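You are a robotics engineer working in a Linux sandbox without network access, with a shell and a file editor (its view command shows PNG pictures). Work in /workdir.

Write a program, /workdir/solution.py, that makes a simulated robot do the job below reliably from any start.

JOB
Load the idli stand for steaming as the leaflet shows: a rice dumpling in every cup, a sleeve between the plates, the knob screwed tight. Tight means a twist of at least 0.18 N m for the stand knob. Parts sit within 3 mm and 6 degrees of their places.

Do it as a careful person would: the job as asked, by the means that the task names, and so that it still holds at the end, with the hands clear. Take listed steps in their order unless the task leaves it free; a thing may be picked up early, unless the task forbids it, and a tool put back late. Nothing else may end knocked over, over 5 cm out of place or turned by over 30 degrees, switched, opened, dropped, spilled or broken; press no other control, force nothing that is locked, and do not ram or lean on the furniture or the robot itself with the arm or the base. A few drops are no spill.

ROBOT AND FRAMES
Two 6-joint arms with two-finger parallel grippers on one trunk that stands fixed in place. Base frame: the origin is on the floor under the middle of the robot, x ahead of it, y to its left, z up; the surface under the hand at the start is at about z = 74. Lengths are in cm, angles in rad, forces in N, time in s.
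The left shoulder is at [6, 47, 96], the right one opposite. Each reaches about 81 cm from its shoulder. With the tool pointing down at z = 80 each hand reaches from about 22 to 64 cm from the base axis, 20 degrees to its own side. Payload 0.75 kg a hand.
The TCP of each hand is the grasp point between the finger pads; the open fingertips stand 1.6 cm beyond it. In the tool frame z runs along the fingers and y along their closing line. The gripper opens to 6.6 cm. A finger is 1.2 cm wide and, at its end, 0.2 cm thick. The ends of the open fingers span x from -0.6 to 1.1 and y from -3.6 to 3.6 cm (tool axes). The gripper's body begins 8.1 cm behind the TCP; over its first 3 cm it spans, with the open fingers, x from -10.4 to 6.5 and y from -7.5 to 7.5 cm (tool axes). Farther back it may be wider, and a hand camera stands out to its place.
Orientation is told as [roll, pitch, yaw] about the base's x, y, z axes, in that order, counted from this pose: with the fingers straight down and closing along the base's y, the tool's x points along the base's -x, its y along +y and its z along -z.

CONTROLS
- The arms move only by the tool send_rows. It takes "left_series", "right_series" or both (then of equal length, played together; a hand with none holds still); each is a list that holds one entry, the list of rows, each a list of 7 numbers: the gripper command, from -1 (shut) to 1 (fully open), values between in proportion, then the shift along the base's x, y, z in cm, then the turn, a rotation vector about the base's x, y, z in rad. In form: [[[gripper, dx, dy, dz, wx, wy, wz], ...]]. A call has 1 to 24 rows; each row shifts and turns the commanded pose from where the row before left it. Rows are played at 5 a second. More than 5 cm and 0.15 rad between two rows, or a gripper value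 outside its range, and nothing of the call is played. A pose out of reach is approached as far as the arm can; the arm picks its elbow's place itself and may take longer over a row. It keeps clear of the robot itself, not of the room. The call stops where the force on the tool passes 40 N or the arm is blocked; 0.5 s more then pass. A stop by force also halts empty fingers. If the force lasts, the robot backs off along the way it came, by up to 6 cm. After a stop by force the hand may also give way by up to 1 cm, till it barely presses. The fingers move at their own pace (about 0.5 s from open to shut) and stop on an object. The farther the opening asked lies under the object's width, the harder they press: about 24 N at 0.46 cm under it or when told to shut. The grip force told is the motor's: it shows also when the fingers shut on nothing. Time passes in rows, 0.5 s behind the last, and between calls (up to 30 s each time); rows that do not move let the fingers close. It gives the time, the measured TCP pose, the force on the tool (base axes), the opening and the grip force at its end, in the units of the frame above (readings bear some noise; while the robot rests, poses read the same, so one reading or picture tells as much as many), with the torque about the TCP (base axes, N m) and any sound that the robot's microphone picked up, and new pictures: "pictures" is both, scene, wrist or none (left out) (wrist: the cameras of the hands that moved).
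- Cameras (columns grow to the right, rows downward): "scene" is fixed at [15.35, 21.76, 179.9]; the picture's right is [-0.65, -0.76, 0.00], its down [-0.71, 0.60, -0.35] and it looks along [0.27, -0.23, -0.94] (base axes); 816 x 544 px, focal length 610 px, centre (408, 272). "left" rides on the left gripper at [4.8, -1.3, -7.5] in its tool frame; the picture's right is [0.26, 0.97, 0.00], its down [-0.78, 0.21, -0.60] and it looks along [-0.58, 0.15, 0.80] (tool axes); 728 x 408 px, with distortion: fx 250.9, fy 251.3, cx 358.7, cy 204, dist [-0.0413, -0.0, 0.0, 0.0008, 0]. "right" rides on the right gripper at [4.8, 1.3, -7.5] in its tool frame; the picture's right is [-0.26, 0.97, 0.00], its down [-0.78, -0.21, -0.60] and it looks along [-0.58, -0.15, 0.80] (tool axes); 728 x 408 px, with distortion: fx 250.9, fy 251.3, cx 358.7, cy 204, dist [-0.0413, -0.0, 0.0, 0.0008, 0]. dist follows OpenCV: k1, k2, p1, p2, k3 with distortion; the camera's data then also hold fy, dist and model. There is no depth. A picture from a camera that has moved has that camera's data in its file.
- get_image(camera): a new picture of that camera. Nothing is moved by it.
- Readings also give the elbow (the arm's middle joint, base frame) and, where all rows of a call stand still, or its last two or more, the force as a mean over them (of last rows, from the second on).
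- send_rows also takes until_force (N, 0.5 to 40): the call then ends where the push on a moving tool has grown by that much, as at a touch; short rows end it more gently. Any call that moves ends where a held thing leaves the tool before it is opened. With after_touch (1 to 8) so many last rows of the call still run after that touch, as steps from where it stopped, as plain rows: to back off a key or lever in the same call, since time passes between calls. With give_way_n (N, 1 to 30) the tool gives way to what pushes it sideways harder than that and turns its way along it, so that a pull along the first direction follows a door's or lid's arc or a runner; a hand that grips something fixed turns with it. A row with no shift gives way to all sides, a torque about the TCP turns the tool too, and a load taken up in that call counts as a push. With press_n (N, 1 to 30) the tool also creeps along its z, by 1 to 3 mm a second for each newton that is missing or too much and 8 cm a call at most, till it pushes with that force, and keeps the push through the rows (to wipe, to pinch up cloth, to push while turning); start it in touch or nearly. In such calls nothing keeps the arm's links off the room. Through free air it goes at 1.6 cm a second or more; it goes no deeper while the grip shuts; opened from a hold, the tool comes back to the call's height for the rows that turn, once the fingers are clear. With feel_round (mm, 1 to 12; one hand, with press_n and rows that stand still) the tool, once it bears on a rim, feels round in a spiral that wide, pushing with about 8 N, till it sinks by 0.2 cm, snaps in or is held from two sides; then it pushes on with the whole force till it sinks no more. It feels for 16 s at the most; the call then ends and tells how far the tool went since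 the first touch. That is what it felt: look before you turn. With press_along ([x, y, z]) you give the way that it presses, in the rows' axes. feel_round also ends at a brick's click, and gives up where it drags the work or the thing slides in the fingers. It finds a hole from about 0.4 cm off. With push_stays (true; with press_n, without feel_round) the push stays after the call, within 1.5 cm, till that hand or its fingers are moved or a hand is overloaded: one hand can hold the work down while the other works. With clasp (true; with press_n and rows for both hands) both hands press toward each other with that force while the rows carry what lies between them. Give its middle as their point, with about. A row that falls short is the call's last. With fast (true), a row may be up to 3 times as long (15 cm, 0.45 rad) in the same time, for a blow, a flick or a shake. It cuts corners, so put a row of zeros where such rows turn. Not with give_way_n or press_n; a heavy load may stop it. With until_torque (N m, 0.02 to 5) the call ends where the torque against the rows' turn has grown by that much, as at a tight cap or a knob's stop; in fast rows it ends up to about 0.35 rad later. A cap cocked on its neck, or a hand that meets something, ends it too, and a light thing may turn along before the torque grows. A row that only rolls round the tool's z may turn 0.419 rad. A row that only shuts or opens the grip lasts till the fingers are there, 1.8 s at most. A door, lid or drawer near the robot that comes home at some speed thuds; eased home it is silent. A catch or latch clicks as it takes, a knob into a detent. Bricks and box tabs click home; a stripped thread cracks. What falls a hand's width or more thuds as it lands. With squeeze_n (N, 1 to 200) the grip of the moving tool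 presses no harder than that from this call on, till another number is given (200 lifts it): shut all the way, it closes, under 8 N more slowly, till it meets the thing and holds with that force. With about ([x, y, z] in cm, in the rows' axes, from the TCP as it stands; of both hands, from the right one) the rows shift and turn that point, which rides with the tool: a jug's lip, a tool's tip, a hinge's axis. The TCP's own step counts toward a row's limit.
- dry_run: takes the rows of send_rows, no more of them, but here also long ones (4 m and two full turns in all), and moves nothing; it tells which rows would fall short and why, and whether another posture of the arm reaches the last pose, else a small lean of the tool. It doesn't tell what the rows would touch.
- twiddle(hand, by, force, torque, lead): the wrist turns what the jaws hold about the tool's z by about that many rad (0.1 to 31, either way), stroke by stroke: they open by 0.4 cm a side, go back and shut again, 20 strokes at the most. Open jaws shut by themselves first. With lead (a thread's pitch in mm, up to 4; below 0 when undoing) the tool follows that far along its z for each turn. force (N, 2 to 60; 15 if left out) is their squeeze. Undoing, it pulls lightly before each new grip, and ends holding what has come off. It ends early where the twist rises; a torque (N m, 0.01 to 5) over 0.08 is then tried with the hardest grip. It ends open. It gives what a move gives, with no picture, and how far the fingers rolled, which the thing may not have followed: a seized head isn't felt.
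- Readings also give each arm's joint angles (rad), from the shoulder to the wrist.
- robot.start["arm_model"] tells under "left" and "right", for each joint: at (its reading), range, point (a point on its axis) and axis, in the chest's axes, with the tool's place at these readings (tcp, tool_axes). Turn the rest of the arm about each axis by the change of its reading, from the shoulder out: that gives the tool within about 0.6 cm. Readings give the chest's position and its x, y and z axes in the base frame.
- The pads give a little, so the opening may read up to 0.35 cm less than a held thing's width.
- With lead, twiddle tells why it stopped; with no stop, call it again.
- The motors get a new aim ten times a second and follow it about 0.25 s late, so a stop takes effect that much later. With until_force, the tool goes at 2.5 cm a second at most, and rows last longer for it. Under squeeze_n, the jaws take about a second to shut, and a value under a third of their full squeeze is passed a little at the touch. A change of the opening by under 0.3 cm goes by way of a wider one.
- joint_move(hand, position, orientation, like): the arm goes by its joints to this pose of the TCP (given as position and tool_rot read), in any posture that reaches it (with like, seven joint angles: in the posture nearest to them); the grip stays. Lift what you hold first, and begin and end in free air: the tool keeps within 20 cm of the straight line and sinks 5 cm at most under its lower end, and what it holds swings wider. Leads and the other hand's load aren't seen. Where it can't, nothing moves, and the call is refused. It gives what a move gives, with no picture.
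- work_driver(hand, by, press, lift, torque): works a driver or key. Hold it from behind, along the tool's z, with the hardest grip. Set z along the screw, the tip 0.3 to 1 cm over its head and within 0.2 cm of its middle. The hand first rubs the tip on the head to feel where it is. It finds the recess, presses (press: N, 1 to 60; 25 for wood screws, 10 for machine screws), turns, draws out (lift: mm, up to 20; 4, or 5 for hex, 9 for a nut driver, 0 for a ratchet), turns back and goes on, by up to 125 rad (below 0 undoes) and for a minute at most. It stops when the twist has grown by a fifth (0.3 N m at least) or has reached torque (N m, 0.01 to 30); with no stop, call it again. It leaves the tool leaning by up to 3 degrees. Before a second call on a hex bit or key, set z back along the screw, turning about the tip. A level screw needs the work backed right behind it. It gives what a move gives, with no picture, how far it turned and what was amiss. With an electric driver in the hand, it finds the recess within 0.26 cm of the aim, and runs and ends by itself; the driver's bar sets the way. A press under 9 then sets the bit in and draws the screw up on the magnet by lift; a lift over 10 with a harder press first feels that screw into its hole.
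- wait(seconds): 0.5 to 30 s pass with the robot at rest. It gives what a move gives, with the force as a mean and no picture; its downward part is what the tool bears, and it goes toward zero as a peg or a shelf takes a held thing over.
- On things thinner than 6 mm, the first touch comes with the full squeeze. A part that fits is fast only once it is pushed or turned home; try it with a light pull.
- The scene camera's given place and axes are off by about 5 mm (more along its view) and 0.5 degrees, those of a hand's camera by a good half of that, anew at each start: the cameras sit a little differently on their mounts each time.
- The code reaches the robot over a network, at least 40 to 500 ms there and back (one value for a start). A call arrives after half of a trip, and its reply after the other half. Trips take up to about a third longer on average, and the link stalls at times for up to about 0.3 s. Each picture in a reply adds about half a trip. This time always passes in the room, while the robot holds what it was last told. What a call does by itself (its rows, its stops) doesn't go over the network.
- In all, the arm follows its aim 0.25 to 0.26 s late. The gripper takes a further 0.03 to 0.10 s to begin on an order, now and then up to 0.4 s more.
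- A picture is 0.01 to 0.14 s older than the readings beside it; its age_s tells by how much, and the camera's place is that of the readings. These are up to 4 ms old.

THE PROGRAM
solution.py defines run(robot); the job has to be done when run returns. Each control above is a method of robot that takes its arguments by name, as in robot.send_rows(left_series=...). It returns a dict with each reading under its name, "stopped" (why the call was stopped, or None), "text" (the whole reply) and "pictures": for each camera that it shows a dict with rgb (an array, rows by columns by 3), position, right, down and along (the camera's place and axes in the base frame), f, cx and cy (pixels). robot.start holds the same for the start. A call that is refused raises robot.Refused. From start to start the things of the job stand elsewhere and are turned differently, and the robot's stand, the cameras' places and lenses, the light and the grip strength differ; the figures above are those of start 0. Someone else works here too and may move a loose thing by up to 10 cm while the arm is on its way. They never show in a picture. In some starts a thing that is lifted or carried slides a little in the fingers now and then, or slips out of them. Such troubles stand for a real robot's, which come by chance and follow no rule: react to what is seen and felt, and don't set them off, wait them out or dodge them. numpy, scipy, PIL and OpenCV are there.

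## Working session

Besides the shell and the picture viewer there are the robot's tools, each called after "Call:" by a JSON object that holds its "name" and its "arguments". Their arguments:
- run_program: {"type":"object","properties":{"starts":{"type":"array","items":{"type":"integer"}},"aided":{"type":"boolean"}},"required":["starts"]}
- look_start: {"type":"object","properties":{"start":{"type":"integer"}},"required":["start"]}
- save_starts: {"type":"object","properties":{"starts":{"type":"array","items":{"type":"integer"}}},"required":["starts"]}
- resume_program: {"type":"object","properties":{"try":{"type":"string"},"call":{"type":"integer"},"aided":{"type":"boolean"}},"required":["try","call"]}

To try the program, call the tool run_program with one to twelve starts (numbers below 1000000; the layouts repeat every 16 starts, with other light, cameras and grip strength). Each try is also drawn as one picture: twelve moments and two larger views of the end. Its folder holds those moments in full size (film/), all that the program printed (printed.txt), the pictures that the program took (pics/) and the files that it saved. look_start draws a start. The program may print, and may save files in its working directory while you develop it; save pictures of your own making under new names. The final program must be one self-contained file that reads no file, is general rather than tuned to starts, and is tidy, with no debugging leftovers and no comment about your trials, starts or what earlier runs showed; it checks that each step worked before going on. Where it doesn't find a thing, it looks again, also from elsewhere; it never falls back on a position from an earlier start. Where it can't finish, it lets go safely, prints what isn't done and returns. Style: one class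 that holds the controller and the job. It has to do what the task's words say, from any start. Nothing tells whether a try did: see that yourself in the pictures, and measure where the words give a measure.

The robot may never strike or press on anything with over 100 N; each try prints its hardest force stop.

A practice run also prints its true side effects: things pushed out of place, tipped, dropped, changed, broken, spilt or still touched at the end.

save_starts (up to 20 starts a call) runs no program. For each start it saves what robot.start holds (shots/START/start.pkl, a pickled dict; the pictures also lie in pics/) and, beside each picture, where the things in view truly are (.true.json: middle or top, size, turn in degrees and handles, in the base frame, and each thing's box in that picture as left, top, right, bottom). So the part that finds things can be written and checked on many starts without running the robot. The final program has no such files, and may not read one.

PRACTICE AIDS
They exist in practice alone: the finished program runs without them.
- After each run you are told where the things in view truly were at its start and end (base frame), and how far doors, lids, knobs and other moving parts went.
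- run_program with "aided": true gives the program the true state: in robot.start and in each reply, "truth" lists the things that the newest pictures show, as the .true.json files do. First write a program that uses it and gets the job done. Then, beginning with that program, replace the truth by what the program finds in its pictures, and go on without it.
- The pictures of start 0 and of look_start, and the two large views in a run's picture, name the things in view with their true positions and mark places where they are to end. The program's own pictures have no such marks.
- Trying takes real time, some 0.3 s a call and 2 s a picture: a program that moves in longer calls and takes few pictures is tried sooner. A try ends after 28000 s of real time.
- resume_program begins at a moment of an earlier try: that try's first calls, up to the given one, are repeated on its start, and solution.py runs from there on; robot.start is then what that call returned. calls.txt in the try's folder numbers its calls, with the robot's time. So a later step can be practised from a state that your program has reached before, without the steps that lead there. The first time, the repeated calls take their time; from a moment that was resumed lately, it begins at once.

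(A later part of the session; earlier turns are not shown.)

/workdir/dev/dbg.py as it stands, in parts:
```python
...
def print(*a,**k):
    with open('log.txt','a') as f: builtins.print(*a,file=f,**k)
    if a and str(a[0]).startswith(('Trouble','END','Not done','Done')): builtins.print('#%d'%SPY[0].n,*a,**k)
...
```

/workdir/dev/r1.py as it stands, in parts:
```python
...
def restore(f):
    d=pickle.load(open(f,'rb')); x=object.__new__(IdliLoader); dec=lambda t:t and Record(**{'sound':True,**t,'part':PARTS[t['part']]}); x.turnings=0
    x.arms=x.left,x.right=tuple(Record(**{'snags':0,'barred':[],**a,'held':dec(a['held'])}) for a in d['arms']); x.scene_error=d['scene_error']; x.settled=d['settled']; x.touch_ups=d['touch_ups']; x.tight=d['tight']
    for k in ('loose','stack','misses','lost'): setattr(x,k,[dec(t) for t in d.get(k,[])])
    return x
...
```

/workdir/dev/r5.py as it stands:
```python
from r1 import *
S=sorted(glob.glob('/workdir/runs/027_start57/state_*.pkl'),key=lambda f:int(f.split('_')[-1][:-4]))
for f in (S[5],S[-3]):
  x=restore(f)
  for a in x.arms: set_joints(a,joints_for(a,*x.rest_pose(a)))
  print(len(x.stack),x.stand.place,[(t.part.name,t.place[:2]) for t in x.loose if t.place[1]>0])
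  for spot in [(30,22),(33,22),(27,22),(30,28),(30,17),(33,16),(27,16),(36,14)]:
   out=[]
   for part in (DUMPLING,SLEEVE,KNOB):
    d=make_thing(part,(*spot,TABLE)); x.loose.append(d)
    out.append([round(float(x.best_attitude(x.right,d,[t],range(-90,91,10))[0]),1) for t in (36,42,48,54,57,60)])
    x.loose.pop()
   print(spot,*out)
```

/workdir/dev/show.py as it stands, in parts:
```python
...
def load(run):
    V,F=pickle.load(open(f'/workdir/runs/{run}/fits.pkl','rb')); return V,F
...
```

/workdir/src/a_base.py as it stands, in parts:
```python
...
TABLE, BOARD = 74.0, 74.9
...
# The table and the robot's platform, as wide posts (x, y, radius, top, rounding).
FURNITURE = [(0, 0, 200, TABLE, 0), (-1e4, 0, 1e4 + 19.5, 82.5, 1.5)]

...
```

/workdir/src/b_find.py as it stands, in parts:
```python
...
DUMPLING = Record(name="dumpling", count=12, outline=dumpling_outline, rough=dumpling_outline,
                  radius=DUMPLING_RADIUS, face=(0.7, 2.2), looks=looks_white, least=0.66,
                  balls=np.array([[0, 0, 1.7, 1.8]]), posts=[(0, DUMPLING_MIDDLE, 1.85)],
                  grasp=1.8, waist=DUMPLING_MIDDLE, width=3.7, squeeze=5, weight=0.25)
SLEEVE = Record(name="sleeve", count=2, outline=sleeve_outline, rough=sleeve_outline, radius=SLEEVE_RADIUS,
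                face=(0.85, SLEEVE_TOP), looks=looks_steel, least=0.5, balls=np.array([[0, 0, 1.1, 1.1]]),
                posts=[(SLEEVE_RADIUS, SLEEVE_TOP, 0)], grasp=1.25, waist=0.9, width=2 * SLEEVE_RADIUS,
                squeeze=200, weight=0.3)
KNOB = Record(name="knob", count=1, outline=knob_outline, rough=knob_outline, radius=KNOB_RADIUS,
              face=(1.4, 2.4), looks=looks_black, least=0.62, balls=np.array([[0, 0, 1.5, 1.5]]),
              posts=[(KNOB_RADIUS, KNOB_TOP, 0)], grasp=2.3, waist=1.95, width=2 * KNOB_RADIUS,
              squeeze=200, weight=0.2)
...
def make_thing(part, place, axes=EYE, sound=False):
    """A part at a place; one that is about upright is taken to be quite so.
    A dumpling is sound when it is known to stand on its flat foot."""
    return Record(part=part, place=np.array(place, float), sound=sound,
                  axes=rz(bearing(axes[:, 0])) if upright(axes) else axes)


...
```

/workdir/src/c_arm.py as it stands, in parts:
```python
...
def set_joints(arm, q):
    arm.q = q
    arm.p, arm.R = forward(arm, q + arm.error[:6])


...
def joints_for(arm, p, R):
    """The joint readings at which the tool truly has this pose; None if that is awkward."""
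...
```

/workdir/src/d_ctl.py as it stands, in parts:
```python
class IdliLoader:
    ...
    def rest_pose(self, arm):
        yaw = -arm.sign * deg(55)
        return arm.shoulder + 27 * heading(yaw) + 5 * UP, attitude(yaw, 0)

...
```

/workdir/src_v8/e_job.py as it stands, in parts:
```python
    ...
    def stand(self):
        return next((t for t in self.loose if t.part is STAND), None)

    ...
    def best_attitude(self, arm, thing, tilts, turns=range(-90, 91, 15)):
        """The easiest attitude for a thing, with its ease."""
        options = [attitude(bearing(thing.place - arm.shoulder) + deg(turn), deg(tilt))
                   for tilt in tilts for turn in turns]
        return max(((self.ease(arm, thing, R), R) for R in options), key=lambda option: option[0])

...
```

```bash
cd /workdir && sed -n 1,160p src/e_job.py
```

```text
    # ------------------------------------------------------------ keeping track of the parts

    @property
    def stand(self):
        return next((t for t in self.loose if t.part is STAND), None)

    def missing(self, part):
        known = self.loose + self.stack + [arm.held for arm in self.arms if arm.held]
        return part.count - sum(t.part is part for t in known)

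    def forget(self, thing):
        self.loose = without(self.loose, [thing])

    def placed(self):
        """Whether the stand is where it is loaded."""
        return bool(self.stack) or self.stand is not None and apart(self.stand.place, SITE) < 2.5

    def on_plate(self, thing):
        """Whether a loose thing lies on the stand's upper plate."""
        return (bool(self.stack) and apart(thing.place, self.stand.place) < PLATE_RADIUS
                and thing.place[2] > self.on_stand(PLATE)[-1].place[2] + 0.8)

    def note(self, finds):
        """Adds those of the finds that can be parts whose places are not known."""
        for f in finds:
            near = self.loose + self.stack
            if self.on_plate(f):
                hub = make_thing(SLEEVE, self.stand.place)
                near = self.upper_load() + [t for t in self.loose if self.on_plate(t)] + [hub]
            taken = any(apart(middle_of(f), middle_of(t)) < np.sort([f.part.radius, t.part.radius]) @ [0.3, 1]
                        for t in near)
            doubted = sum(t.part is f.part and apart(middle_of(f), middle_of(t)) < 1.5 for t in self.misses) > 1
            if self.missing(f.part) and not taken and not doubted:
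                self.loose.append(make_thing(f.part, (*f.place[:2], TABLE) if f.part is STAND else f.place, f.axes))

    def note_large(self, view, parts=(STAND, PLATE, DUMPLING)):
        """Notes the parts on the table that one picture is enough to tell."""
        view = self.off_stand(view)
        for part in parts:
            if self.missing(part):
                self.note(survey(view, part, TABLE if part is STAND else BOARD))

    def off_stand(self, view):
        return hide(view, [hull for t in self.stack for hull in hulls_of(t)])

    def take_stock(self):
        """Looks over the table with both arms out of the way."""
        for arm in self.arms:
            self.park(arm)
        view = self.overview()
        if self.stack:
            self.trace_stand(view)
        free, before = self.off_stand(view), self.loose
        self.loose = [t for t in before if t.part in (SLEEVE, KNOB) or t.part is STAND and self.placed()
                      or visible(free, trace(free, t.part.rough, t.place, t.axes)[1]).mean() < 0.7]
        self.note_large(view)
        for t in self.loose:
            t.sound = not self.ready or any(old.sound and apart(old.place, t.place) < 0.8 for old in before)
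        self.lost += [t for t in before if all(apart(t.place, other.place) > 2 for other in self.loose)]

    def search(self, spot, fallen=False):
        """Looks at a patch of the table from three sides, and notes the parts whose places are not known."""
        arm = self.left if spot[1] > 8 else self.right
        self.park(self.other(arm))
        self.grip(arm, OPEN)
        on_stand = fallen and self.stack and apart(spot, self.stand.place) < PLATE_RADIUS + 4
        deck = self.on_stand(PLATE)[-1].place[2] + DECK if on_stand else BOARD
        aim = vec(spot[0], spot[1], deck) + 3 * heading(bearing(arm.shoulder - spot))
        steep, flat = self.views(arm, aim, 8, 17, (0, 50, -50)), self.views(arm, aim, 35, 13, (25, -25, 0))
        order = (flat, steep) if apart(spot, arm.shoulder) > 58 else (steep, flat)
        views = list(itertools.islice(itertools.chain(*order), 3))
        for view in views:
            self.note_large(view, (STAND, PLATE))
        for part in (KNOB, SLEEVE, DUMPLING):
            if self.missing(part) and on_stand:
                self.note([f for f in survey_views(views, part, [deck], fallen) if self.on_plate(f)])
            if self.missing(part):
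                self.note(survey_views([self.off_stand(view) for view in views], part, [TABLE, BOARD], fallen))

    def haunts(self, part):
        """Where to look for a part, and whether for a fallen one: first where the scene camera
        suggests that small parts stand, then all over the table, outward from where it was last."""
        for arm in self.arms:
            self.park(arm)
        view = hide(self.overview(), [hull for t in self.loose + self.stack for hull in hulls_of(t)])
        hints = distinct([f for each in (KNOB, SLEEVE) if self.missing(each) for f in candidates(view, each, BOARD)])
        grid = [vec(x, y, BOARD) for x in np.arange(27, 68, 13.0) for y in np.arange(-44, 58, 12.5)]
        grid = [spot for spot in grid if min(apart(spot, arm.shoulder) for arm in self.arms) < 72]
        grid.sort(key=lambda spot: apart(spot, self.last_places.get(part.name, SITE + [20, 0, 0])))
        return [(f.place, False) for f in hints[:3] if part is KNOB or part is SLEEVE] + [(spot, True) for spot in grid]

    def seek(self, part):
        """The loose parts of a kind, or those of them on the stand. If none is known, it is searched for."""
        spots = None
        while not (found := [t for t in self.loose if t.part is part]):
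            spots = self.haunts(part) if spots is None else spots
            if not spots:
                self.misses.clear()
                raise RuntimeError(f"no {part.name} is to be seen")
            self.search(*spots.pop(0))
        return [t for t in found if self.on_plate(t)] or found

    # ------------------------------------------------------------ taking and leaving

    def ease(self, arm, thing, R):
        """How well the hand sees and gets at a thing with this attitude; below 0 where it doesn't."""
        p = grasp_point(thing, R)
        path = [joints_for(arm, p + shift, R) for shift in (0, -2 * R[:, 2], -HOVER * R[:, 2], 3 * UP)]
        if any(q is None for q in path):
            return -9.0
        posts = self.posts(but=thing)
        posts = posts[posts[:, 3] + posts[:, 4] > middle_of(thing)[2]]
        gap = min(gap_to_posts(arm_balls(arm, q, jaws_for(thing.part)), posts) for q in path)
        sight_line = np.linspace([*camera_pose(arm, path[2], arm.error)[0], 0], [*middle_of(thing), 0.4], 20)
        if any(t is thing for t in self.loose) and gap_to_posts(sight_line[:-2], posts) < 0:
            return -1.0
        posture = (min(min(q[4] for q in path), 0.7) + min(path[0][2] - ELBOW_BEND, 0.8)
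                   + 5 * min(arm.limits[1][1] - path[0][1], 0.1))
        return gap - 0.2 if gap < 0.2 else min(gap, 1.3) + posture - 0.1 * abs(path[0][3]) - 0.1 * abs(path[0][5])

    def best_attitude(self, arm, thing, tilts, turns=range(-90, 91, 15)):
        """The easiest attitude for a thing, with its ease."""
        options = [attitude(bearing(thing.place - arm.shoulder) + deg(turn), deg(tilt))
                   for tilt in tilts for turn in turns]
        return max(((self.ease(arm, thing, R), R) for R in options), key=lambda option: option[0])

    def close_on(self, arm, thing, R, higher=0.0):
        """Brings the open fingers around a thing from nearby, and shuts them."""
        p = grasp_point(thing, R) + higher * UP
        self.move(arm, p - 2.5 * R[:, 2], R)
        self.move(arm, p, R, speed=5.0, within=0.15, relax=True)
        self.grip(arm, 0, squeeze_n=thing.part.squeeze)
        arm.gripped = max(arm.width, thing.part.width - 0.3)
        if abs(arm.width - thing.part.width + 0.1) > 0.4:
            raise RuntimeError(f"the {thing.part.name} was not gripped well")

    def take(self, arm, thing, R):
        """Picks up a loose thing with this attitude."""
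        part = thing.part
        self.park(self.other(arm))
        self.grip(arm, jaws_for(part))
        self.travel(arm, grasp_point(thing, R) - HOVER * R[:, 2], R)
        pose = {} if upright(thing.axes) else dict(lean=0.1, axes=thing.axes)
        found = locate(self.look(arm), part, thing.place, 1.6, 0.9, askew=part is DUMPLING and not thing.sound, **pose)
        if found is None or pose and found.quality < 0.62:
            self.misses.append(thing)
            self.lost.append(thing)
            self.forget(thing)
            raise RuntimeError(f"the {part.name} is not where it was")
        vars(thing).update(vars(make_thing(part, found.place, found.axes)))
        self.close_on(arm, thing, R)
        self.forget(thing)
        hold(arm, thing)
        arm.held.offset[1] = 0
        if part is STAND and apart(thing.place, arm.shoulder) > 50:
            self.carry(arm, vec(min(thing.place[0], 44), thing.place[1], thing.place[2] + 1.2), R, learn=False)
        self.carry(arm, np.r_[in_hand(arm).place[:2], thing.place[2] + 3], R, speed=6.0, within=0.8)

    def inspect(self, arm):
```

```bash
cd /workdir && sed -n 205,490p src/e_job.py
```

```text
            self.lower(arm, place, R, first=2.5 if part is STAND else 1.0)
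        finally:
            self.loose.append(make_thing(part, spot.place, landed.axes if part is PLATE else EYE))
            self.release(arm)

    def put_right(self, things):
        """Sets one of these things on a free patch, upright if that can be done; else a dumpling that hems it in."""
        options = []
        for thing, arm in itertools.product(things, self.arms):
            axis = thing.axes[:, 2]
            yaws = bearing(thing.place - arm.shoulder) + np.arange(36) * TAU / 36
            if abs(axis[2]) < 0.85:
                yaws = bearing(axis) + vec(0, TAU / 2)
            for R in (attitude(yaw, deg(tilt)) for yaw in yaws for tilt in [*range(-36, 55, 6), 57, 60]):
                ease, lean = self.ease(arm, thing, R), righting(thing.part, R.T @ axis)[1]
                if ease > 0:
                    options.append((ease - 8 * lean - 20 * (arm is self.left), arm, thing, R))
        for dumpling in [] if options else self.loose:
            distance = min(apart(dumpling.place, middle_of(t)) for t in things)
            if dumpling.part is DUMPLING and 0 < distance < 9:
                ease, R = self.best_attitude(self.right, dumpling, (12, 20, 28, 36))
                if ease > 0:
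                    options.append((-distance, self.right, dumpling, R))
        if not options:
            raise RuntimeError(f"the {things[0].part.name} is out of the hands' reach")
        _, arm, thing, R = max(options, key=lambda option: option[0])
        self.take(arm, thing, R)
        self.set_aside(arm)

    def unsound(self, things):
        """The dumplings among some things that may lie tilted, as long as there is patience for them."""
        return [t for t in things if t.part is DUMPLING and not t.sound and self.turnings < 16]

    def stand_up(self, dumpling):
        """Looks from all round at a dumpling that was displaced, and turns it over unless it stands on its foot."""
        arm, middle = self.right, middle_of(dumpling)
        self.park(self.left)
        self.grip(arm, OPEN)
        others = [hull for t in without(self.loose, [dumpling]) for hull in hulls_of(t)]
        views = [hide(view, others) for view in self.views(arm, middle, 33, 5.5, range(-150, 151, 60))]
        found = dumpling_pose(views, middle)
        if found:
            vars(dumpling).update(vars(found))
        if not dumpling.sound:
            self.turnings += 1
            self.put_right([dumpling])

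    def fetch(self, part, tilts):
        """Takes a sleeve or the knob upright into the right hand, with one of these tilts; gives the attitude."""
        for _ in range(6):
            things = self.seek(part)
            options = [(*self.best_attitude(self.right, t, tilts), t) for t in things if upright(t.axes)]
            ease, R, thing = max(options, key=lambda option: option[0], default=(-1, None, None))
            if ease > 0:
                self.take(self.right, thing, R)
                return R
            self.put_right(things)
        raise RuntimeError(f"the {part.name} is not to be got at")

    # ------------------------------------------------------------ what is on the stand

    def on_stand(self, part):
        return [t for t in self.stack if t.part is part]

    def unstack(self, things):
        self.stack = without(self.stack, things)

    def awaits_plate(self):
        return len(self.on_stand(PLATE)) == len(self.on_stand(SLEEVE))

    def rod_top(self):
        return self.stand.place + ROD_TOP * UP

    def seat(self):
        """Where the next part comes to rest on the rod."""
        height = COLLAR_TOP + HUB_TOP * len(self.on_stand(PLATE)) + SLEEVE_TOP * len(self.on_stand(SLEEVE))
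        return self.stand.place + height * UP

    def shift_stand(self, place):
        shift = np.r_[(place - self.stand.place)[:2], 0]
        for t in self.stack + [self.stand]:
            t.place = t.place + shift

    def cups(self):
        """Where dumplings sit in the upper plate, the farthest from the right arm first."""
        return sorted(cups_of(self.on_stand(PLATE)[-1]), key=lambda cup: -apart(cup, self.right.shoulder))

    def cup_at(self, place):
        return min(self.cups(), key=lambda cup: apart(cup, place))

    def upper_load(self):
        """The parts that are on the upper plate."""
        return [t for t in self.stack if t.place[2] > self.on_stand(PLATE)[-1].place[2]]

    def empty_cups(self):
        return [cup for cup in self.cups() if all(apart(cup, t.place) > 2.5 for t in self.upper_load())]

    def off_centre(self):
        """The dumplings on the upper plate that lie too far from the middles of their cups."""
        limit = 0.2 if self.touch_ups < 8 and not self.on_stand(KNOB) else 0.27 if self.touch_ups < 14 else 1.0
        return [t for t in self.upper_load() if t.part is DUMPLING and apart(t.place, self.cup_at(t.place)) > limit]

    def wanted_yaw(self, below):
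        """The turn of a plate: the lowest has no cup behind the rod for the right hand, the others are staggered."""
        if not below:
            return bearing(self.stand.place - self.right.shoulder) + TAU / 8
        yaws = [bearing(t.axes[:, 0]) + (len(below) - k) * TAU / 8 for k, t in enumerate(below)]
        return yaws[0] + np.mean([wrap(yaw - yaws[0], TAU / 4) for yaw in yaws])

    def stagger_error(self):
        """How far the upper plate is turned from sitting staggered on those below."""
        *below, plate = self.on_stand(PLATE)
        return wrap(bearing(plate.axes[:, 0]) - self.wanted_yaw(below), TAU / 4) if below else 0.0

    def update_stand(self, found):
        """Notes the stand's place and turn from a sighting of its upper plate."""
        plates = self.on_stand(PLATE)
        plate = plates[-1]
        as_one = apart(found.place, plate.place) > 0.8 or len(plates) == self.settled
        self.shift_stand(found.place)
        turn = rz(wrap(bearing(found.axes[:, 0]) - bearing(plate.axes[:, 0]), TAU / 4))
        for t in self.stack if as_one else self.upper_load() + [plate]:
            t.place, t.axes = plate.place + turn @ (t.place - plate.place), turn @ t.axes

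    def locate_plate(self, view, reach):
        """The upper plate as a picture shows it, or None."""
        plate = self.on_stand(PLATE)[-1]
        hands = [in_hand(arm) for arm in self.arms if arm.held]
        view = hide(view, [hull for t in self.upper_load() + hands for hull in hulls_of(t)])
        tries = (locate(view, PLATE, plate.place, reach, 0.5, 0.01, axes) for axes in (plate.axes, None))
        return max((f for f in tries if f and abs(f.place[2] - plate.place[2]) < 1),
                   key=lambda f: f.quality, default=None)

    def find_stand(self, view):
        """Notes the stand's place from a picture of its upper plate; gives how much too high things show."""
        found = self.locate_plate(view, 1.2)
        if found is None:
            raise RuntimeError("the stand is not where it was")
        self.update_stand(found)
        return found.place[2] - self.on_stand(PLATE)[-1].place[2]

    def trace_stand(self, view):
        """Looks all over a picture for the upper plate, in case the loaded stand was moved."""
        plate = self.on_stand(PLATE)[-1]
        found = min(survey(view, PLATE, plate.place[2]), key=lambda f: apart(f.place, plate.place), default=None)
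        if found and 1.5 < apart(found.place, plate.place) < 13:
            self.update_stand(found)

    def sits(self, view, part, place, rise):
        """The part as it is seen at about a place, or None; rise is how much too high this picture shows things."""
        shown = place + rise * UP
        if part is SLEEVE:
            return make_thing(part, place) if has_sleeve(view, shown) else None
        if part is KNOB:
            height = knob_height(view, shown)
            return make_thing(part, place + max(height, 0) * UP) if height is not None and -0.7 < height < 1.2 else None
        nearer = [t for t in self.on_stand(KNOB) if norm(t.place - view.position) < norm(place - view.position)]
        found = dumpling_in(hide(view, [hull for t in nearer for hull in hulls_of(t)]), shown)
        return found and make_thing(part, place, sound=any(t.sound for t in self.stack if norm(t.place - place) < 1))

    def gauge_cups(self):
        """Measures from straight above how each dumpling on the upper plate lies in its cup."""
        arm, plate = self.right, self.on_stand(PLATE)[-1]
        eye = np.r_[plate.place[:2], max(self.rod_top()[2] + 14, plate.place[2] + 21.5)]
        attitudes = [attitude(bearing(eye - arm.shoulder) + deg(turn), deg(-20)) for turn in (-125, 125)]
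        waiting = [t for t in self.upper_load() if t.part is DUMPLING]
        self.grip(arm, OPEN)
        for view in self.pictures(arm, [(eye - R @ arm.lens_place, R) for R in attitudes]):
            found = self.locate_plate(view, 1.5)
            for dumpling in waiting if found else []:
                cup = self.cup_at(dumpling.place)
                shown = min(cups_of(found), key=lambda other: apart(other, cup))
                seen = dumpling_in(view, shown)
                if seen and seen.seen > 0.7:
                    dumpling.place = cup + (seen.place - shown) * [1, 1, 0]
                    waiting = without(waiting, [dumpling])
            if not waiting:
                return

    def review(self, *expected):
        """Looks at the stand, from more sides if need be, and notes what is on its upper plate."""
        self.park(self.left)
        self.stack += expected
        seen, doubtful = [], None
        for view in self.views(self.right, self.seat() - 1.5 * UP, 32, 18, (-35, 35, 0)):
            if self.awaits_plate():
                found = locate(view, PLATE, self.seat(), 2.0, 0.6)
                if found and abs(found.place[2] - self.seat()[2]) < 1:
                    self.stack.append(make_thing(PLATE, self.seat(), found.axes))
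            if not self.stack:
                found = locate(view, STAND, self.stand.place, 2.0, 0.6)
                if found:
                    return self.shift_stand(found.place)
                continue
            found, plate = self.locate_plate(view, 2.0), self.on_stand(PLATE)[-1]
            if found is None:
                self.trace_stand(view)
                continue
            self.update_stand(found)
            places = [(DUMPLING, cup) for cup in self.cups()]
            if self.settled == len(self.on_stand(PLATE)):
                places.append((SLEEVE if self.settled < PLATE.count else KNOB, plate.place + HUB_TOP * UP))
            for part, place in places:
                thing = all(apart(place, t.place) > 2.5 for t in seen) and self.sits(view, part, place,
                                                                                     found.place[2] - plate.place[2])
                if thing:
                    self.unstack([t for t in self.upper_load() if apart(t.place, place) < 2.5])
                    self.stack.append(thing)
                    seen.append(thing)
            doubtful = without(self.upper_load(), seen)
            if not doubtful:
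                return None if self.empty_cups() or self.awaits_plate() else self.gauge_cups()
        if doubtful is None:
            if not self.stack:
                self.forget(self.stand)
            raise RuntimeError("the stand is not where it was")
        self.unstack(doubtful)
        raise RuntimeError(f"a {doubtful[0].part.name} is not seen in its place")

    # ------------------------------------------------------------ putting parts on the rod

    def watch_plate(self, arm):
        """The level shift that brings the held plate over the rod, as the other hand sees it from two sides."""
        top, held, sides, offsets = self.rod_top(), in_hand(arm), [], []
        for view in self.views(self.other(arm), top - 0.5 * UP, 56, 14, (-35, 35, 0, -50, 50)):
            found = locate(view, PLATE, held.place, 0.9, 0.5, 0.01, held.axes, lenient=True)
            rod = found and locate_rod(hide(view, hulls_of(found)), self.stand.place, self.seat()[2] - TABLE)
            if rod:
                sides.append(heading(bearing(top - view.position) + TAU / 4)[:2])
                offsets.append(sides[-1] @ (rod.place - found.place)[:2])
                if len(sides) > 1 and np.linalg.svd(sides)[1][1] > 0.5:
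                    return np.r_[np.linalg.lstsq(np.array(sides), offsets, rcond=None)[0], 0]
        raise RuntimeError("the rod's end is not to be seen from two sides")

    def hover(self, arm, R, back=0.0):
        """Brings the held part above the rod, or so much short of it."""
        place = self.rod_top() + 2.5 * UP - back * heading(bearing(R[:, 2]))
        self.travel(arm, place - R @ arm.held.offset, R)

    def aim_plate(self, arm, R):
        """Holds a plate level and rightly turned over the rod; gives the rod's top and the attitude."""
        self.hover(arm, R)
        self.inspect(arm)
        yaw = bearing(in_hand(arm).axes[:, 0])
        R = rz(yaw + wrap(self.wanted_yaw(self.on_stand(PLATE)) - yaw, TAU / 4)) @ arm.held.turn.T
        self.carry(arm, self.rod_top() + 1.8 * UP, R, speed=5.0, within=0.2, relax=True)
        return np.r_[(in_hand(arm).place + self.watch_plate(arm))[:2], self.rod_top()[2]], R

    def aim_sleeve(self, arm, R):
        """Holds a sleeve upright over the rod; gives the rod's top and the attitude."""
        self.hover(arm, R, back=3 + self.rod_top()[2] - self.seat()[2])
        before = self.stand.place
        rise = self.find_stand(self.inspect(arm))
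        if apart(before, self.stand.place) < 0.6:
            self.shift_stand(before)
        R = rz(bearing((R @ arm.held.turn)[:, 0])) @ arm.held.turn.T
        self.carry(arm, self.rod_top() + 1.6 * UP, R, speed=5.0, within=0.2, relax=True)
        rod = locate_rod(self.inspect(arm), self.stand.place, self.seat()[2] - TABLE)
        if rod is None or apart(rod.place, self.stand.place) > 0.6:
            raise RuntimeError("the rod is not where it was")
        return rod.place + rise * UP, R

    def push_down(self, arm, R, top, depths):
        """Slides the held part down the rod to these depths below its top; False where it sticks."""
        self.carry(arm, top + 0.6 * UP, R, speed=2.0, within=0.1)
        for depth in depths:
            self.carry(arm, top - depth * UP, R, speed=1.5 if depth < 2 else 4.0, learn=False)
            if in_hand(arm).place[2] > top[2] - depth + (0.6 if depth < 1.2 else 0.9):
                return False
        return True

    def nudges(self, R):
        """The small shifts with which a part is tried on the rod, one after the other."""
        along = bearing(R[:, 2] - R[:, 0])
        return [0 * UP] + [0.16 * heading(along + deg(angle)) for angle in (0, 180, 90, -90)] + [0 * UP]

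    def slide_on(self, arm, R, aim):
        """Puts the held part on the rod and down on the stack."""
        for nudge in self.nudges(R):
            top, R = aim(arm, R)
            way = self.rod_top()[2] - self.seat()[2] + 0.1
            if self.push_down(arm, R, top + nudge, [1.0, *np.linspace(1.8, way, int(way / 3) + 2)]):
                return self.release(arm)
            self.carry(arm, top + 2.5 * UP, R, speed=4.0, learn=False)
        raise RuntimeError(f"the {arm.held.part.name} does not go on the rod")
```

```bash
cd /workdir && sed -n 490,770p src/e_job.py; cat src/z_run.py
```

```text
    def grip_knob(self, arm):
        """Winds the open hand back and grips the knob on the wrist's axis, lest turning it rock the stand.
        Two pictures half a turn apart cancel the camera's own error."""
        knob, places = self.on_stand(KNOB)[0], []
        for angle in (TAU / 2 - STROKE, -STROKE):
            self.roll(arm, angle)
            found = locate(self.look(arm), KNOB, knob.place, 0.8, 0.5, lenient=True)
            places += [found.place] if found else []
        self.shift_stand(np.mean(places, axis=0) if len(places) == 2 else arm.p)
        R = attitude(bearing(-arm.R[:, 0]), 0)
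        self.move(arm, grasp_point(knob, R), R, speed=2.0, within=0.07, relax=True)
        self.grip(arm, 0, squeeze_n=KNOB.squeeze)
        arm.gripped = KNOB.width
        if abs(arm.width - KNOB.width) > 0.4:
            raise RuntimeError("the knob was not gripped well")

    # ------------------------------------------------------------ the steps of the job

    def prepare(self):
        for arm in self.arms:
            self.jump(arm, joints_for(arm, *self.rest_pose(arm)))
        self.calibrate()
        self.take_stock()
        self.ready = True

    def bring_stand(self):
        """Carries the stand by its rod to where both arms reach it."""
        arm, stand = self.left, self.seek(STAND)[0]
        self.take(arm, stand, self.best_attitude(arm, stand, [48], (-30, -40, -20, 30))[1])
        for place in (vec(SITE[0] + 1, stand.place[1], TABLE), SITE):
            R = attitude(bearing(place - arm.shoulder) - deg(30), deg(48))
            self.travel(arm, place + 3 * UP - R @ arm.held.offset, R)
            self.carry(arm, place + 3 * UP, R, within=0.6)
        self.lower(arm, SITE, R, first=2.5)
        self.loose.append(make_thing(STAND, SITE))
        self.release(arm, 3.0)
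        self.review()

    def add_plate(self):
        """Holds a plate by two flats of its eight-sided hub, so that its turn in the hand stays."""
        arm, count = self.left, len(self.on_stand(PLATE))
        plate = min(self.seek(PLATE), key=lambda t: apart(t.place, arm.shoulder))
        wanted, handy = self.wanted_yaw(self.on_stand(PLATE)), bearing(self.stand.place - arm.shoulder) - deg(40)
        last = handy + wrap(wanted + TAU / 16 - handy, TAU / 8)
        first = last + bearing(plate.axes[:, 0]) - wanted - bearing(plate.place - arm.shoulder)
        turn = math.degrees(wrap(first + deg(40), TAU / 4)) - 40
        options = [self.best_attitude(arm, plate, [40], [turn + quarter]) for quarter in (0, 90, -90)]
        self.take(arm, plate, next((R for ease, R in options if ease > 1), options[0][1]))
        self.slide_on(arm, attitude(last, deg(40)), self.aim_plate)
        self.review()
        if len(self.on_stand(PLATE)) == count:
            raise RuntimeError("the plate is not seen on the stand")

    def add_dumpling(self):
        arm, seat = self.right, make_thing(DUMPLING, self.empty_cups()[0] + DROP * UP)
        leaving = {tilt: self.best_attitude(arm, seat, [tilt], range(-120, 121, 10)) for tilt in (12, 20, 28, 36)}
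        for dumpling in sorted(self.seek(DUMPLING), key=lambda t: -t.place[0]):
            taking = {tilt: self.best_attitude(arm, dumpling, [tilt]) for tilt in leaving}
            tilt = max(leaving, key=lambda t: min(taking[t][0], leaving[t][0]) - 0.005 * t)
            if min(taking[tilt][0], leaving[tilt][0]) > 0:
                break
        else:
            return self.put_right(self.seek(DUMPLING))
        if self.unsound([dumpling]):
            return self.stand_up(dumpling)
        sound = dumpling.sound
        self.take(arm, dumpling, taking[tilt][1])
        R = leaving[tilt][1]
        self.travel(arm, seat.place + 3 * UP - R @ arm.held.offset, R)
        rise = self.find_stand(self.inspect(arm))
        cup = self.cup_at(seat.place)
        self.carry(arm, cup + (rise + DROP) * UP, R, speed=5.0, within=0.1, relax=True)
        self.release(arm, 0.9)
        self.stack.append(make_thing(DUMPLING, cup, sound=sound))
        if not self.empty_cups() or not dumpling_in(self.look(arm), cup + rise * UP):
            self.review()

    def grip_in_cup(self, dumpling):
        """Grips a dumpling above the rim of its cup; gives it as seen, and the attitude."""
        arm = self.right
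        self.unstack([dumpling])
        raised = make_thing(DUMPLING, dumpling.place + 0.5 * UP)
        R = self.best_attitude(arm, raised, (12, 20, 28), range(-120, 121, 10))[1]
        self.stack.append(dumpling)
        self.grip(arm, DUMPLING.width + 1.1)
        self.travel(arm, grasp_point(dumpling, R) - HOVER * R[:, 2], R)
        view = self.look(arm)
        found = locate(view, DUMPLING, dumpling.place, 0.8, 0.4, lenient=True, askew=not dumpling.sound)
        if found is None:
            rise = self.find_stand(view)
            found = make_thing(DUMPLING, dumpling.place + rise * UP)
        self.close_on(arm, found, R, higher=0.4)
        return found, R

    def centre_dumpling(self):
        """Slides a dumpling that lies off the middle of its cup to the middle."""
        arm, dumpling = self.right, self.off_centre()[0]
        shift = self.cup_at(dumpling.place) - dumpling.place
        self.touch_ups += 1
        found, R = self.grip_in_cup(dumpling)
        across = (found.place - arm.p) @ arm.R[:, 1] * arm.R[:, 1]
        self.move(arm, arm.p + across + shift + 0.1 * UP, R, speed=2.0, within=0.07, relax=True)
        self.release(arm, 0.9)
        self.review()

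    def lift_out(self):
        """Takes out a dumpling that fell into a cup, as the cup hides how it lies."""
        arm, dumpling = self.right, self.unsound(self.upper_load())[0]
        self.turnings += 1
        found, R = self.grip_in_cup(dumpling)
        self.unstack([dumpling])
        hold(arm, found)
        self.carry(arm, found.place + 3 * UP, R, speed=4.0)
        self.set_aside(arm)

    def turn_plate(self):
        """Turns the upper plate on the rod by its hub till it sits staggered."""
        arm, plate, error = self.right, self.on_stand(PLATE)[-1], self.stagger_error()
        self.touch_ups += 1
        own = bearing(plate.place - arm.shoulder)
        R = attitude(own + wrap(bearing(plate.axes[:, 0]) + TAU / 16 - own, TAU / 8), 0)
        self.grip(arm, PLATE.width + 1.2)
        self.travel(arm, grasp_point(plate, R) + HOVER * UP, R)
        self.close_on(arm, plate, R, higher=self.find_stand(self.look(arm)))
        self.move(arm, arm.p, rz(-error) @ arm.R, learn=False, relax=True)
        self.release(arm, 1.2)
        self.review()

    def add_sleeve(self):
        arm, self.settled = self.right, len(self.on_stand(PLATE))
        R = self.fetch(SLEEVE, (42, 45, 48, 51, 54))
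        R = attitude(bearing(self.stand.place - arm.shoulder) + deg(28), math.acos(-R[2, 2]))
        self.slide_on(arm, R, self.aim_sleeve)
        self.review(make_thing(SLEEVE, self.seat()))

    def add_knob(self):
        """Sets the knob on the rod from above and gives it a first turn."""
        arm, self.settled = self.right, PLATE.count
        self.fetch(KNOB, [0])
        R = attitude(bearing(self.stand.place - arm.shoulder) + deg(75), 0)
        for nudge in self.nudges(R):
            self.hover(arm, R)
            self.carry(arm, self.rod_top() + 1.2 * UP, R, speed=5.0, within=0.2, relax=True)
            top = self.find_stand(self.inspect(arm)) * UP + self.rod_top() + nudge
            if self.push_down(arm, R, top, [1.0]) and in_hand(arm).place[2] < top[2] - 0.35:
                arm.held = None
                self.stack.append(make_thing(KNOB, self.rod_top() - 0.65 * UP))
                self.roll(arm, STROKE)
                self.press(arm, 0)
                return self.release(arm, 1.0)
            self.carry(arm, top + 2.5 * UP, R, speed=4.0, learn=False)
        raise RuntimeError("the knob does not go on the rod")

    def tighten(self):
        """Screws the knob down and tight, bearing down on it so that the stand does not turn along."""
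        arm, knob = self.right, self.on_stand(KNOB)[0]
        R = attitude(bearing(self.stand.place - arm.shoulder), 0)
        self.grip(arm, KNOB.width + 1.6)
        self.travel(arm, grasp_point(knob, R) + HOVER * UP, R)
        self.find_stand(self.look(arm))
        self.move(arm, grasp_point(knob, R), R, speed=5.0, within=0.15, relax=True)
        self.grip_knob(arm)
        torques, turned = [0.0], 0.0
        while torques[-1] < TIGHT:
            if turned > 55 or sum(torque > SNUG for torque in torques) > 40:
                raise RuntimeError("the knob does not get tight")
            step, force = (0.15, 22) if max(torques[-2:]) > SNUG else (0.45, 10)
            if arm.q[5] + step > STROKE + 0.15:
                self.press(arm, 0)
                self.grip(arm, KNOB.width + 1.6)
                self.grip_knob(arm)
            self.press(arm, force)
            torques.append(self.roll(arm, arm.command[5] + step))
            turned += step
            knob.place[2] = max(knob.place[2] - PITCH * step / TAU, self.seat()[2])
        self.press(arm, 0)
        self.release(arm, 1.2)
        self.review()
        self.tight = self.on_stand(KNOB)[0].place[2] < self.seat()[2] + 0.35
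        if not self.tight:
            raise RuntimeError("the knob has not come down on the plate")

    # ------------------------------------------------------------ the job

    def next_step(self):
        """The leaflet's next step, judged by what is on the stand; None when all is done."""
        if not self.ready:
            return self.prepare
        if not self.placed():
            return self.bring_stand
        if self.awaits_plate():
            return self.add_plate
        if self.unsound(self.upper_load()):
            return self.lift_out
        if self.empty_cups():
            return self.add_dumpling
        if self.off_centre():
            return self.centre_dumpling
        if self.on_stand(KNOB):
            return None if self.tight else self.tighten
        if abs(self.stagger_error()) > deg(2.5 if self.touch_ups < 8 else 5):
            return self.turn_plate
        return self.add_sleeve if len(self.on_stand(PLATE)) < PLATE.count else self.add_knob

    def free(self, arm):
        """Brings a hand that met with trouble into free air, and puts down what it holds."""
        self.call("wait", seconds=0.5)
        arm.snags += 1
        if arm.held and (arm.width < 0.78 * arm.gripped or arm.snags > 3):
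            self.lost.append(in_hand(arm))
            arm.held = None
        arm.load *= bool(arm.held)
        if arm.held:
            at = in_hand(arm).place
            on_rod = self.stand and apart(at, self.stand.place) < 1.5
            way = max(TABLE + ROD_TOP + 1.5 - at[2] if on_rod else 0, 1.5) * UP
        else:
            self.grip(arm, max(arm.opening, min(arm.gripped + 1.5, OPEN)))
            way = -HOVER * arm.R[:, 2] * (self.gaps(arm, [arm.q])[0] < 3 or arm.p[2] < 85)
        if arm.adrift:
            count = int(norm(way)) + 1
            self.send(arm, [np.r_[way / count, 0, 0, 0]] * count)
            self.jump(arm, arm.q)
        elif norm(way):
            ends = [p for p in (arm.p + way, arm.p + 2 * UP) if joints_for(arm, p, arm.R) is not None]
            if ends:
                self.move(arm, ends[0], arm.R, speed=5.0, learn=False)
        if arm.held:
            self.set_aside(arm)

    def recover(self):
        """After trouble: frees the hands, and looks anew at the table and the stand."""
        for arm in self.arms:
            self.free(arm)
        self.take_stock()
        if self.placed():
            self.review()
        while self.lost:
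            thing = self.lost.pop()
            self.last_places[thing.part.name] = thing.place
            if self.missing(thing.part):
                self.search(thing.place, fallen=True)

    def attempt(self, step, *arguments):
        """Does a step; False if it met with trouble."""
        try:
            step(*arguments)
        except (RuntimeError, self.robot.Refused) as trouble:
            print(f"Trouble: {trouble}.")
            return False
        return True

    def work(self):
        """Does step after step, till all is done or nothing more has come on the stand for long."""
        step, most, idle, since = self.next_step(), 0, 0, self.clock
        while step and idle < 24 and self.clock - since < PATIENCE:
            step, idle = self.next_step() if self.attempt(step) else self.recover, idle + 1
            if len(self.stack) > most:
                most, idle, since = len(self.stack), 0, self.clock
        for arm in self.arms:
            if any(self.attempt(self.free, arm) for _ in range(3)):
                self.attempt(self.park, arm)
        self.report()

    def report(self):
        counts = {part.name: part.count - len(self.on_stand(part)) for part in (PLATE, DUMPLING, SLEEVE, KNOB)}
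        undone = [f"{name}s still to be put on: {count}" for name, count in counts.items() if count]
        if self.stack and self.off_centre():
            undone.append("a dumpling lies off the middle of its cup")
        if not all(t.sound for t in self.on_stand(DUMPLING)):
            undone.append("a dumpling may lie tilted")
        if not self.tight:
            undone.append("the knob is not screwed tight")
        print(f"Not done: {'; '.join(undone)}." if undone else "Done: the stand is loaded and its knob is tight.")


def run(robot):
    IdliLoader(robot).work()
```

```bash
cd /workdir && sed -i 's/1e4 + 19.5, 82.5, 1.5)/1e4 + 19.5, 82.5, 1.1)/' src/a_base.py && cd dev && python3 r5.py | grep -v "^(27\|^(36\|^(33, 16"; cat r6.py; cd ..; cat dev/e6.py; cat dev/w.py
```

```text
4 [30.91 -2.55 74.  ] [('plate', array([48.83, 25.37])), ('plate', array([63.07, 33.76]))]
(30, 22) [-9.0, -9.0, 1.3, 1.0, -0.2, -0.5] [-9.0, -9.0, 1.1, -0.2, -0.4, -0.6] [-9.0, -9.0, 1.5, 1.3, -0.2, -0.4]
(33, 22) [-9.0, -9.0, -9.0, -9.0, -0.0, -0.5] [-9.0, -9.0, -9.0, -9.0, -0.0, -0.5] [-9.0, -9.0, -9.0, 1.9, -0.0, -0.5]
(30, 28) [-9.0, -9.0, -9.0, -9.0, -9.0, -9.0] [-9.0, -9.0, -9.0, -9.0, -9.0, -9.0] [-9.0, -9.0, -9.0, -9.0, -9.0, -9.0]
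(30, 17) [3.0, 2.9, 1.6, -0.2, -0.5, -0.8] [2.9, 2.5, -0.0, -0.4, -0.7, -1.0] [3.0, 2.9, 1.7, -0.2, -0.4, -0.6]
18 [30.99 -2.61 74.  ] []
(30, 22) [-9.0, -9.0, 1.3, -1.7, -1.0, -1.0] [-9.0, -9.0, -0.1, -2.1, -1.0, -1.0] [-9.0, -9.0, 1.5, -1.4, -1.0, -1.0]
(33, 22) [-9.0, -9.0, -9.0, -9.0, -0.8, -1.2] [-9.0, -9.0, -9.0, -9.0, -1.0, -1.3] [-9.0, -9.0, -9.0, 1.1, -0.5, -1.0]
(30, 28) [-9.0, -9.0, -9.0, -9.0, -9.0, -9.0] [-9.0, -9.0, -9.0, -9.0, -9.0, -9.0] [-9.0, -9.0, -9.0, -9.0, -9.0, -9.0]
(30, 17) [2.0, -0.5, -1.0, -1.0, -1.0, -1.0] [-0.0, -0.6, -1.0, -1.0, -1.0, -1.0] [2.1, -0.5, -1.0, -1.0, -1.0, -1.0]
from r1 import *
x=restore('runs/030_start73/state_603.pkl'); arm=x.right
d=[t for t in x.loose if t.part is DUMPLING][0]; m=middle_of(d); print(m,arm.shoulder,x.left.shoulder)
for turn in range(-150,151,60):
    R=attitude(bearing(m-arm.shoulder)+deg(turn),deg(33)); p=m-5.5*R[:,2]; path=x.route(arm,p,R)
    print(turn,p,None if path is None else (len(timed(arm,path,19)),path[-1],x.gaps(arm,path).min()))
    if path is not None:
        for q in timed(arm,path,19)[9:17]:
            P,RR=forward(arm,q); print('    ',P,'wrist',P-20*RR[:,2],'elbow',arm.shoulder+UPPER_ARM*links(q)[1][:,2],q,round(x.gaps(arm,[q])[0],1))
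        set_joints(arm,path[-1])
def run(robot):
    r=SPY[0]=Spy(robot); x=IdliLoader(r); L,R=x.arms; VERBOSE[0]=1; CAP[0]=2200
    try:
        x.work()
        mark(x,'end')
    except Exception as e: print('END',[f.name for f in traceback.extract_tb(e.__traceback__)],repr(e))
    dump()
def run(robot):
    x=restore(robot,BLOB); L,R=x.arms; VERBOSE[0]=1; CAP[0]=2000
    try:
        x.work()
        mark(x,'end')
    except Exception as e: print('END',[f.name for f in traceback.extract_tb(e.__traceback__)],repr(e))
    dump()
```

```bash
cd /workdir/dev && cat > r7.py <<'E'
from r1 import *
S=sorted(glob.glob('/workdir/runs/027_start57/state_*.pkl'),key=lambda f:int(f.split('_')[-1][:-4]))
for f,part in ((S[5],DUMPLING),(S[12],SLEEVE),(S[-3],KNOB)):
  x=restore(f)
  for a in x.arms: set_joints(a,joints_for(a,*x.rest_pose(a)))
  print(len(x.stack),x.stand.place,[(t.part.name[0],t.place[:2].round()) for t in x.loose])
  ys=range(24,2,-2); print('   ',*['%4d'%y for y in ys])
  for X in range(44,24,-2):
   out=[]
   for y in ys:
    d=make_thing(part,(X,y,TABLE)); x.loose.append(d)
    out.append(max(float(x.best_attitude(x.right,d,[t],range(-90,91,10))[0]) for t in (24,30,36,42,48,54)))
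    x.loose.pop()
   print(X,'',*['%4.1f'%o for o in out])
E
python3 r7.py
```

```text
4 [30.91 -2.55 74.  ] [('p', array([49., 25.])), ('p', array([63., 34.])), ('d', array([ 51., -16.])), ('d', array([ 51., -10.])), ('d', array([ 50., -22.])), ('d', array([44., -9.])), ('d', array([ 44., -22.])), ('d', array([ 44., -28.])), ('d', array([ 50., -29.])), ('d', array([ 44., -16.])), ('s', array([31., -3.]))]
      24   22   20   18   16   14   12   10    8    6    4
44  -9.0 -9.0 -9.0 -9.0  1.8  2.5  2.8  3.0  3.1  3.2  3.3
42  -9.0 -9.0 -9.0 -9.0  2.2  2.7  3.0  3.1  3.1  3.3  3.2
40  -9.0 -9.0 -9.0  1.8  2.5  2.9  3.0  3.2  3.2  3.2  2.7
38  -9.0 -9.0 -9.0  2.4  2.8  3.0  3.1  3.2  3.3  2.6 -0.5
36  -9.0 -9.0  2.1  2.6  2.9  3.1  3.2  3.3  2.9 -0.1 -1.0
34  -9.0 -9.0  2.4  2.8  3.0  3.1  3.2  3.3  2.8 -1.0 -1.0
32  -9.0  2.0  2.5  2.8  3.0  3.2  3.3  3.2  2.6 -1.0 -1.0
30  -9.0  1.3  2.4  2.9  3.0  3.2  3.3  3.2  2.6 -1.0 -1.0
28  -9.0 -0.4  1.8  2.4  2.8  3.0  3.1  3.0  2.4 -1.0 -1.0
26  -1.0 -1.0 -1.0  1.6  2.3  2.8  2.8  2.9  2.5 -0.5 -1.0
8 [30.94 -2.58 74.  ] [('s', array([31., -3.])), ('p', array([63., 34.])), ('d', array([44., -9.])), ('d', array([ 44., -16.])), ('d', array([ 51., -16.])), ('d', array([ 50., -22.])), ('d', array([ 50., -29.])), ('d', array([ 44., -22.])), ('d', array([ 44., -28.])), ('k', array([ 65., -27.])), ('s', array([ 65., -11.]))]
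      24   22   20   18   16   14   12   10    8    6    4
44  -9.0 -9.0 -9.0 -9.0  1.1  1.9  2.0  2.3  2.3  2.2  2.0
42  -9.0 -9.0 -9.0 -9.0  1.3  1.7  2.2  1.8 -0.1 -0.5 -0.5
40  -9.0 -9.0 -9.0  1.5  2.1  2.2  2.1  1.6 -0.6 -0.5 -0.9
38  -9.0 -9.0 -9.0  2.3  2.5  2.6  1.9 -0.1 -1.0 -1.0 -1.0
36  -9.0 -9.0  2.1  2.5  2.6  2.8  2.2 -0.9 -1.0 -1.0 -1.0
34  -9.0 -9.0  2.3  2.6  2.9  2.7  2.1 -0.9 -1.0 -1.0 -1.0
32  -9.0  2.0  2.4  2.8  3.0  3.0 -0.1 -0.5 -1.0 -1.0 -1.0
30  -9.0  1.1  2.2  2.3  2.7  2.7 -0.2 -0.7 -0.9 -1.0 -1.0
28  -9.0 -0.4  1.4 -0.1 -0.1 -0.4 -0.8 -1.0 -1.0 -1.0 -1.0
26  -1.0 -1.0 -1.0 -0.6 -0.4 -0.5 -1.0 -1.0 -1.0 -1.0 -1.0
18 [30.99 -2.61 74.  ] [('s', array([31., -3.]))]
      24   22   20   18   16   14   12   10    8    6    4
44  -9.0 -9.0 -9.0 -9.0 -2.3 -0.2  1.6  1.6  1.7 -0.8  2.4
42  -9.0 -9.0 -9.0 -9.0 -0.5 -0.5 -0.3 -0.5 -0.4 -1.0 -0.8
40  -9.0 -9.0 -9.0 -1.0  1.6  1.7 -0.5 -0.3 -1.0 -1.0 -0.8
38  -9.0 -9.0 -1.0  1.5  1.9  1.7 -0.1 -1.0 -1.0 -1.0 -1.0
36  -9.0 -9.0  1.8  2.3  2.3 -0.3 -0.3 -1.0 -1.0 -1.0 -1.0
34  -9.0 -9.0  2.4  2.6  2.7  2.3 -1.0 -1.0 -1.0 -1.0 -1.0
32  -9.0  2.1  2.5  2.9  2.7  2.3 -1.0 -1.0 -1.0 -1.0 -1.0
30  -9.0  1.5  2.1  2.6  2.7  2.6 -0.9 -1.0 -1.0 -1.0 -1.0
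28  -9.0 -0.4 -0.2  1.5  1.9 -0.1 -1.0 -1.0 -1.0 -1.0 -1.0
26  -1.0 -1.0 -1.0  1.3 -0.5 -0.8 -0.9 -1.0 -1.0 -1.0 -1.0
```

```bash
cd /workdir && python3 - <<'E'
import json,glob,numpy as np
for f in sorted(glob.glob('shots/*/pics/*scene*.true.json'))[:16]:
    T=json.load(open(f)); T=T if isinstance(T,list) else T.get('things',T)
    print(f.split('/')[1],[(t['name'],t.get('centre',t.get('top')),t.get('size'),t.get('yaw')) for t in T if not any(k in t['name'] for k in ('plate','dumpl','sleeve','knob'))][:5], min(t['centre'][0] for t in T if 'plate' in t['name']), min(t['centre'][0] for t in T if 'dumpl' in t['name']))
E
```

```text
0 [('idli stand', [52.9, 3.6, 82.2], [12.4, 12.4, 16.4], 20.0)] 48.5 42.7
1 [('idli stand', [54.2, 16.6, 82.2], [12.4, 12.4, 16.4], -86.0)] 48.5 43.4
10 [('idli stand', [54.5, 9.9, 82.2], [12.4, 12.4, 16.4], -79.0)] 48.5 43.2
11 [('idli stand', [61.3, 5.3, 82.2], [12.4, 12.4, 16.4], -99.0)] 48.5 42.7
12 [('idli stand', [53.8, 3.8, 82.2], [12.4, 12.4, 16.4], 87.0)] 48.5 44.2
13 [('idli stand', [55.8, 5.5, 82.2], [12.4, 12.4, 16.4], -87.0)] 47.9 44.2
14 [('idli stand', [54.0, 12.0, 82.2], [12.4, 12.4, 16.4], 19.0)] 48.5 44.0
15 [('idli stand', [55.5, 6.8, 82.2], [12.4, 12.4, 16.4], -84.0)] 48.5 43.8
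2 [('idli stand', [54.6, 6.6, 82.2], [12.4, 12.4, 16.4], -108.0)] 48.5 42.5
3 [('idli stand', [54.5, 15.3, 82.2], [12.4, 12.4, 16.4], -64.0)] 48.5 44.5
4 [('idli stand', [53.1, 6.3, 82.2], [12.4, 12.4, 16.4], -90.0)] 48.5 43.5
5 [('idli stand', [55.1, 14.2, 82.2], [12.4, 12.4, 16.4], -66.0)] 48.5 43.1
6 [('idli stand', [52.5, 11.4, 82.2], [12.4, 12.4, 16.4], -85.0)] 48.5 42.7
7 [('idli stand', [60.0, 5.9, 82.2], [12.4, 12.4, 16.4], -106.0)] 48.5 43.5
8 [('idli stand', [55.6, 3.1, 82.2], [12.4, 12.4, 16.4], -103.0)] 48.5 41.8
9 [('idli stand', [53.2, 7.1, 82.2], [12.4, 12.4, 16.4], -76.0)] 48.5 43.7
```

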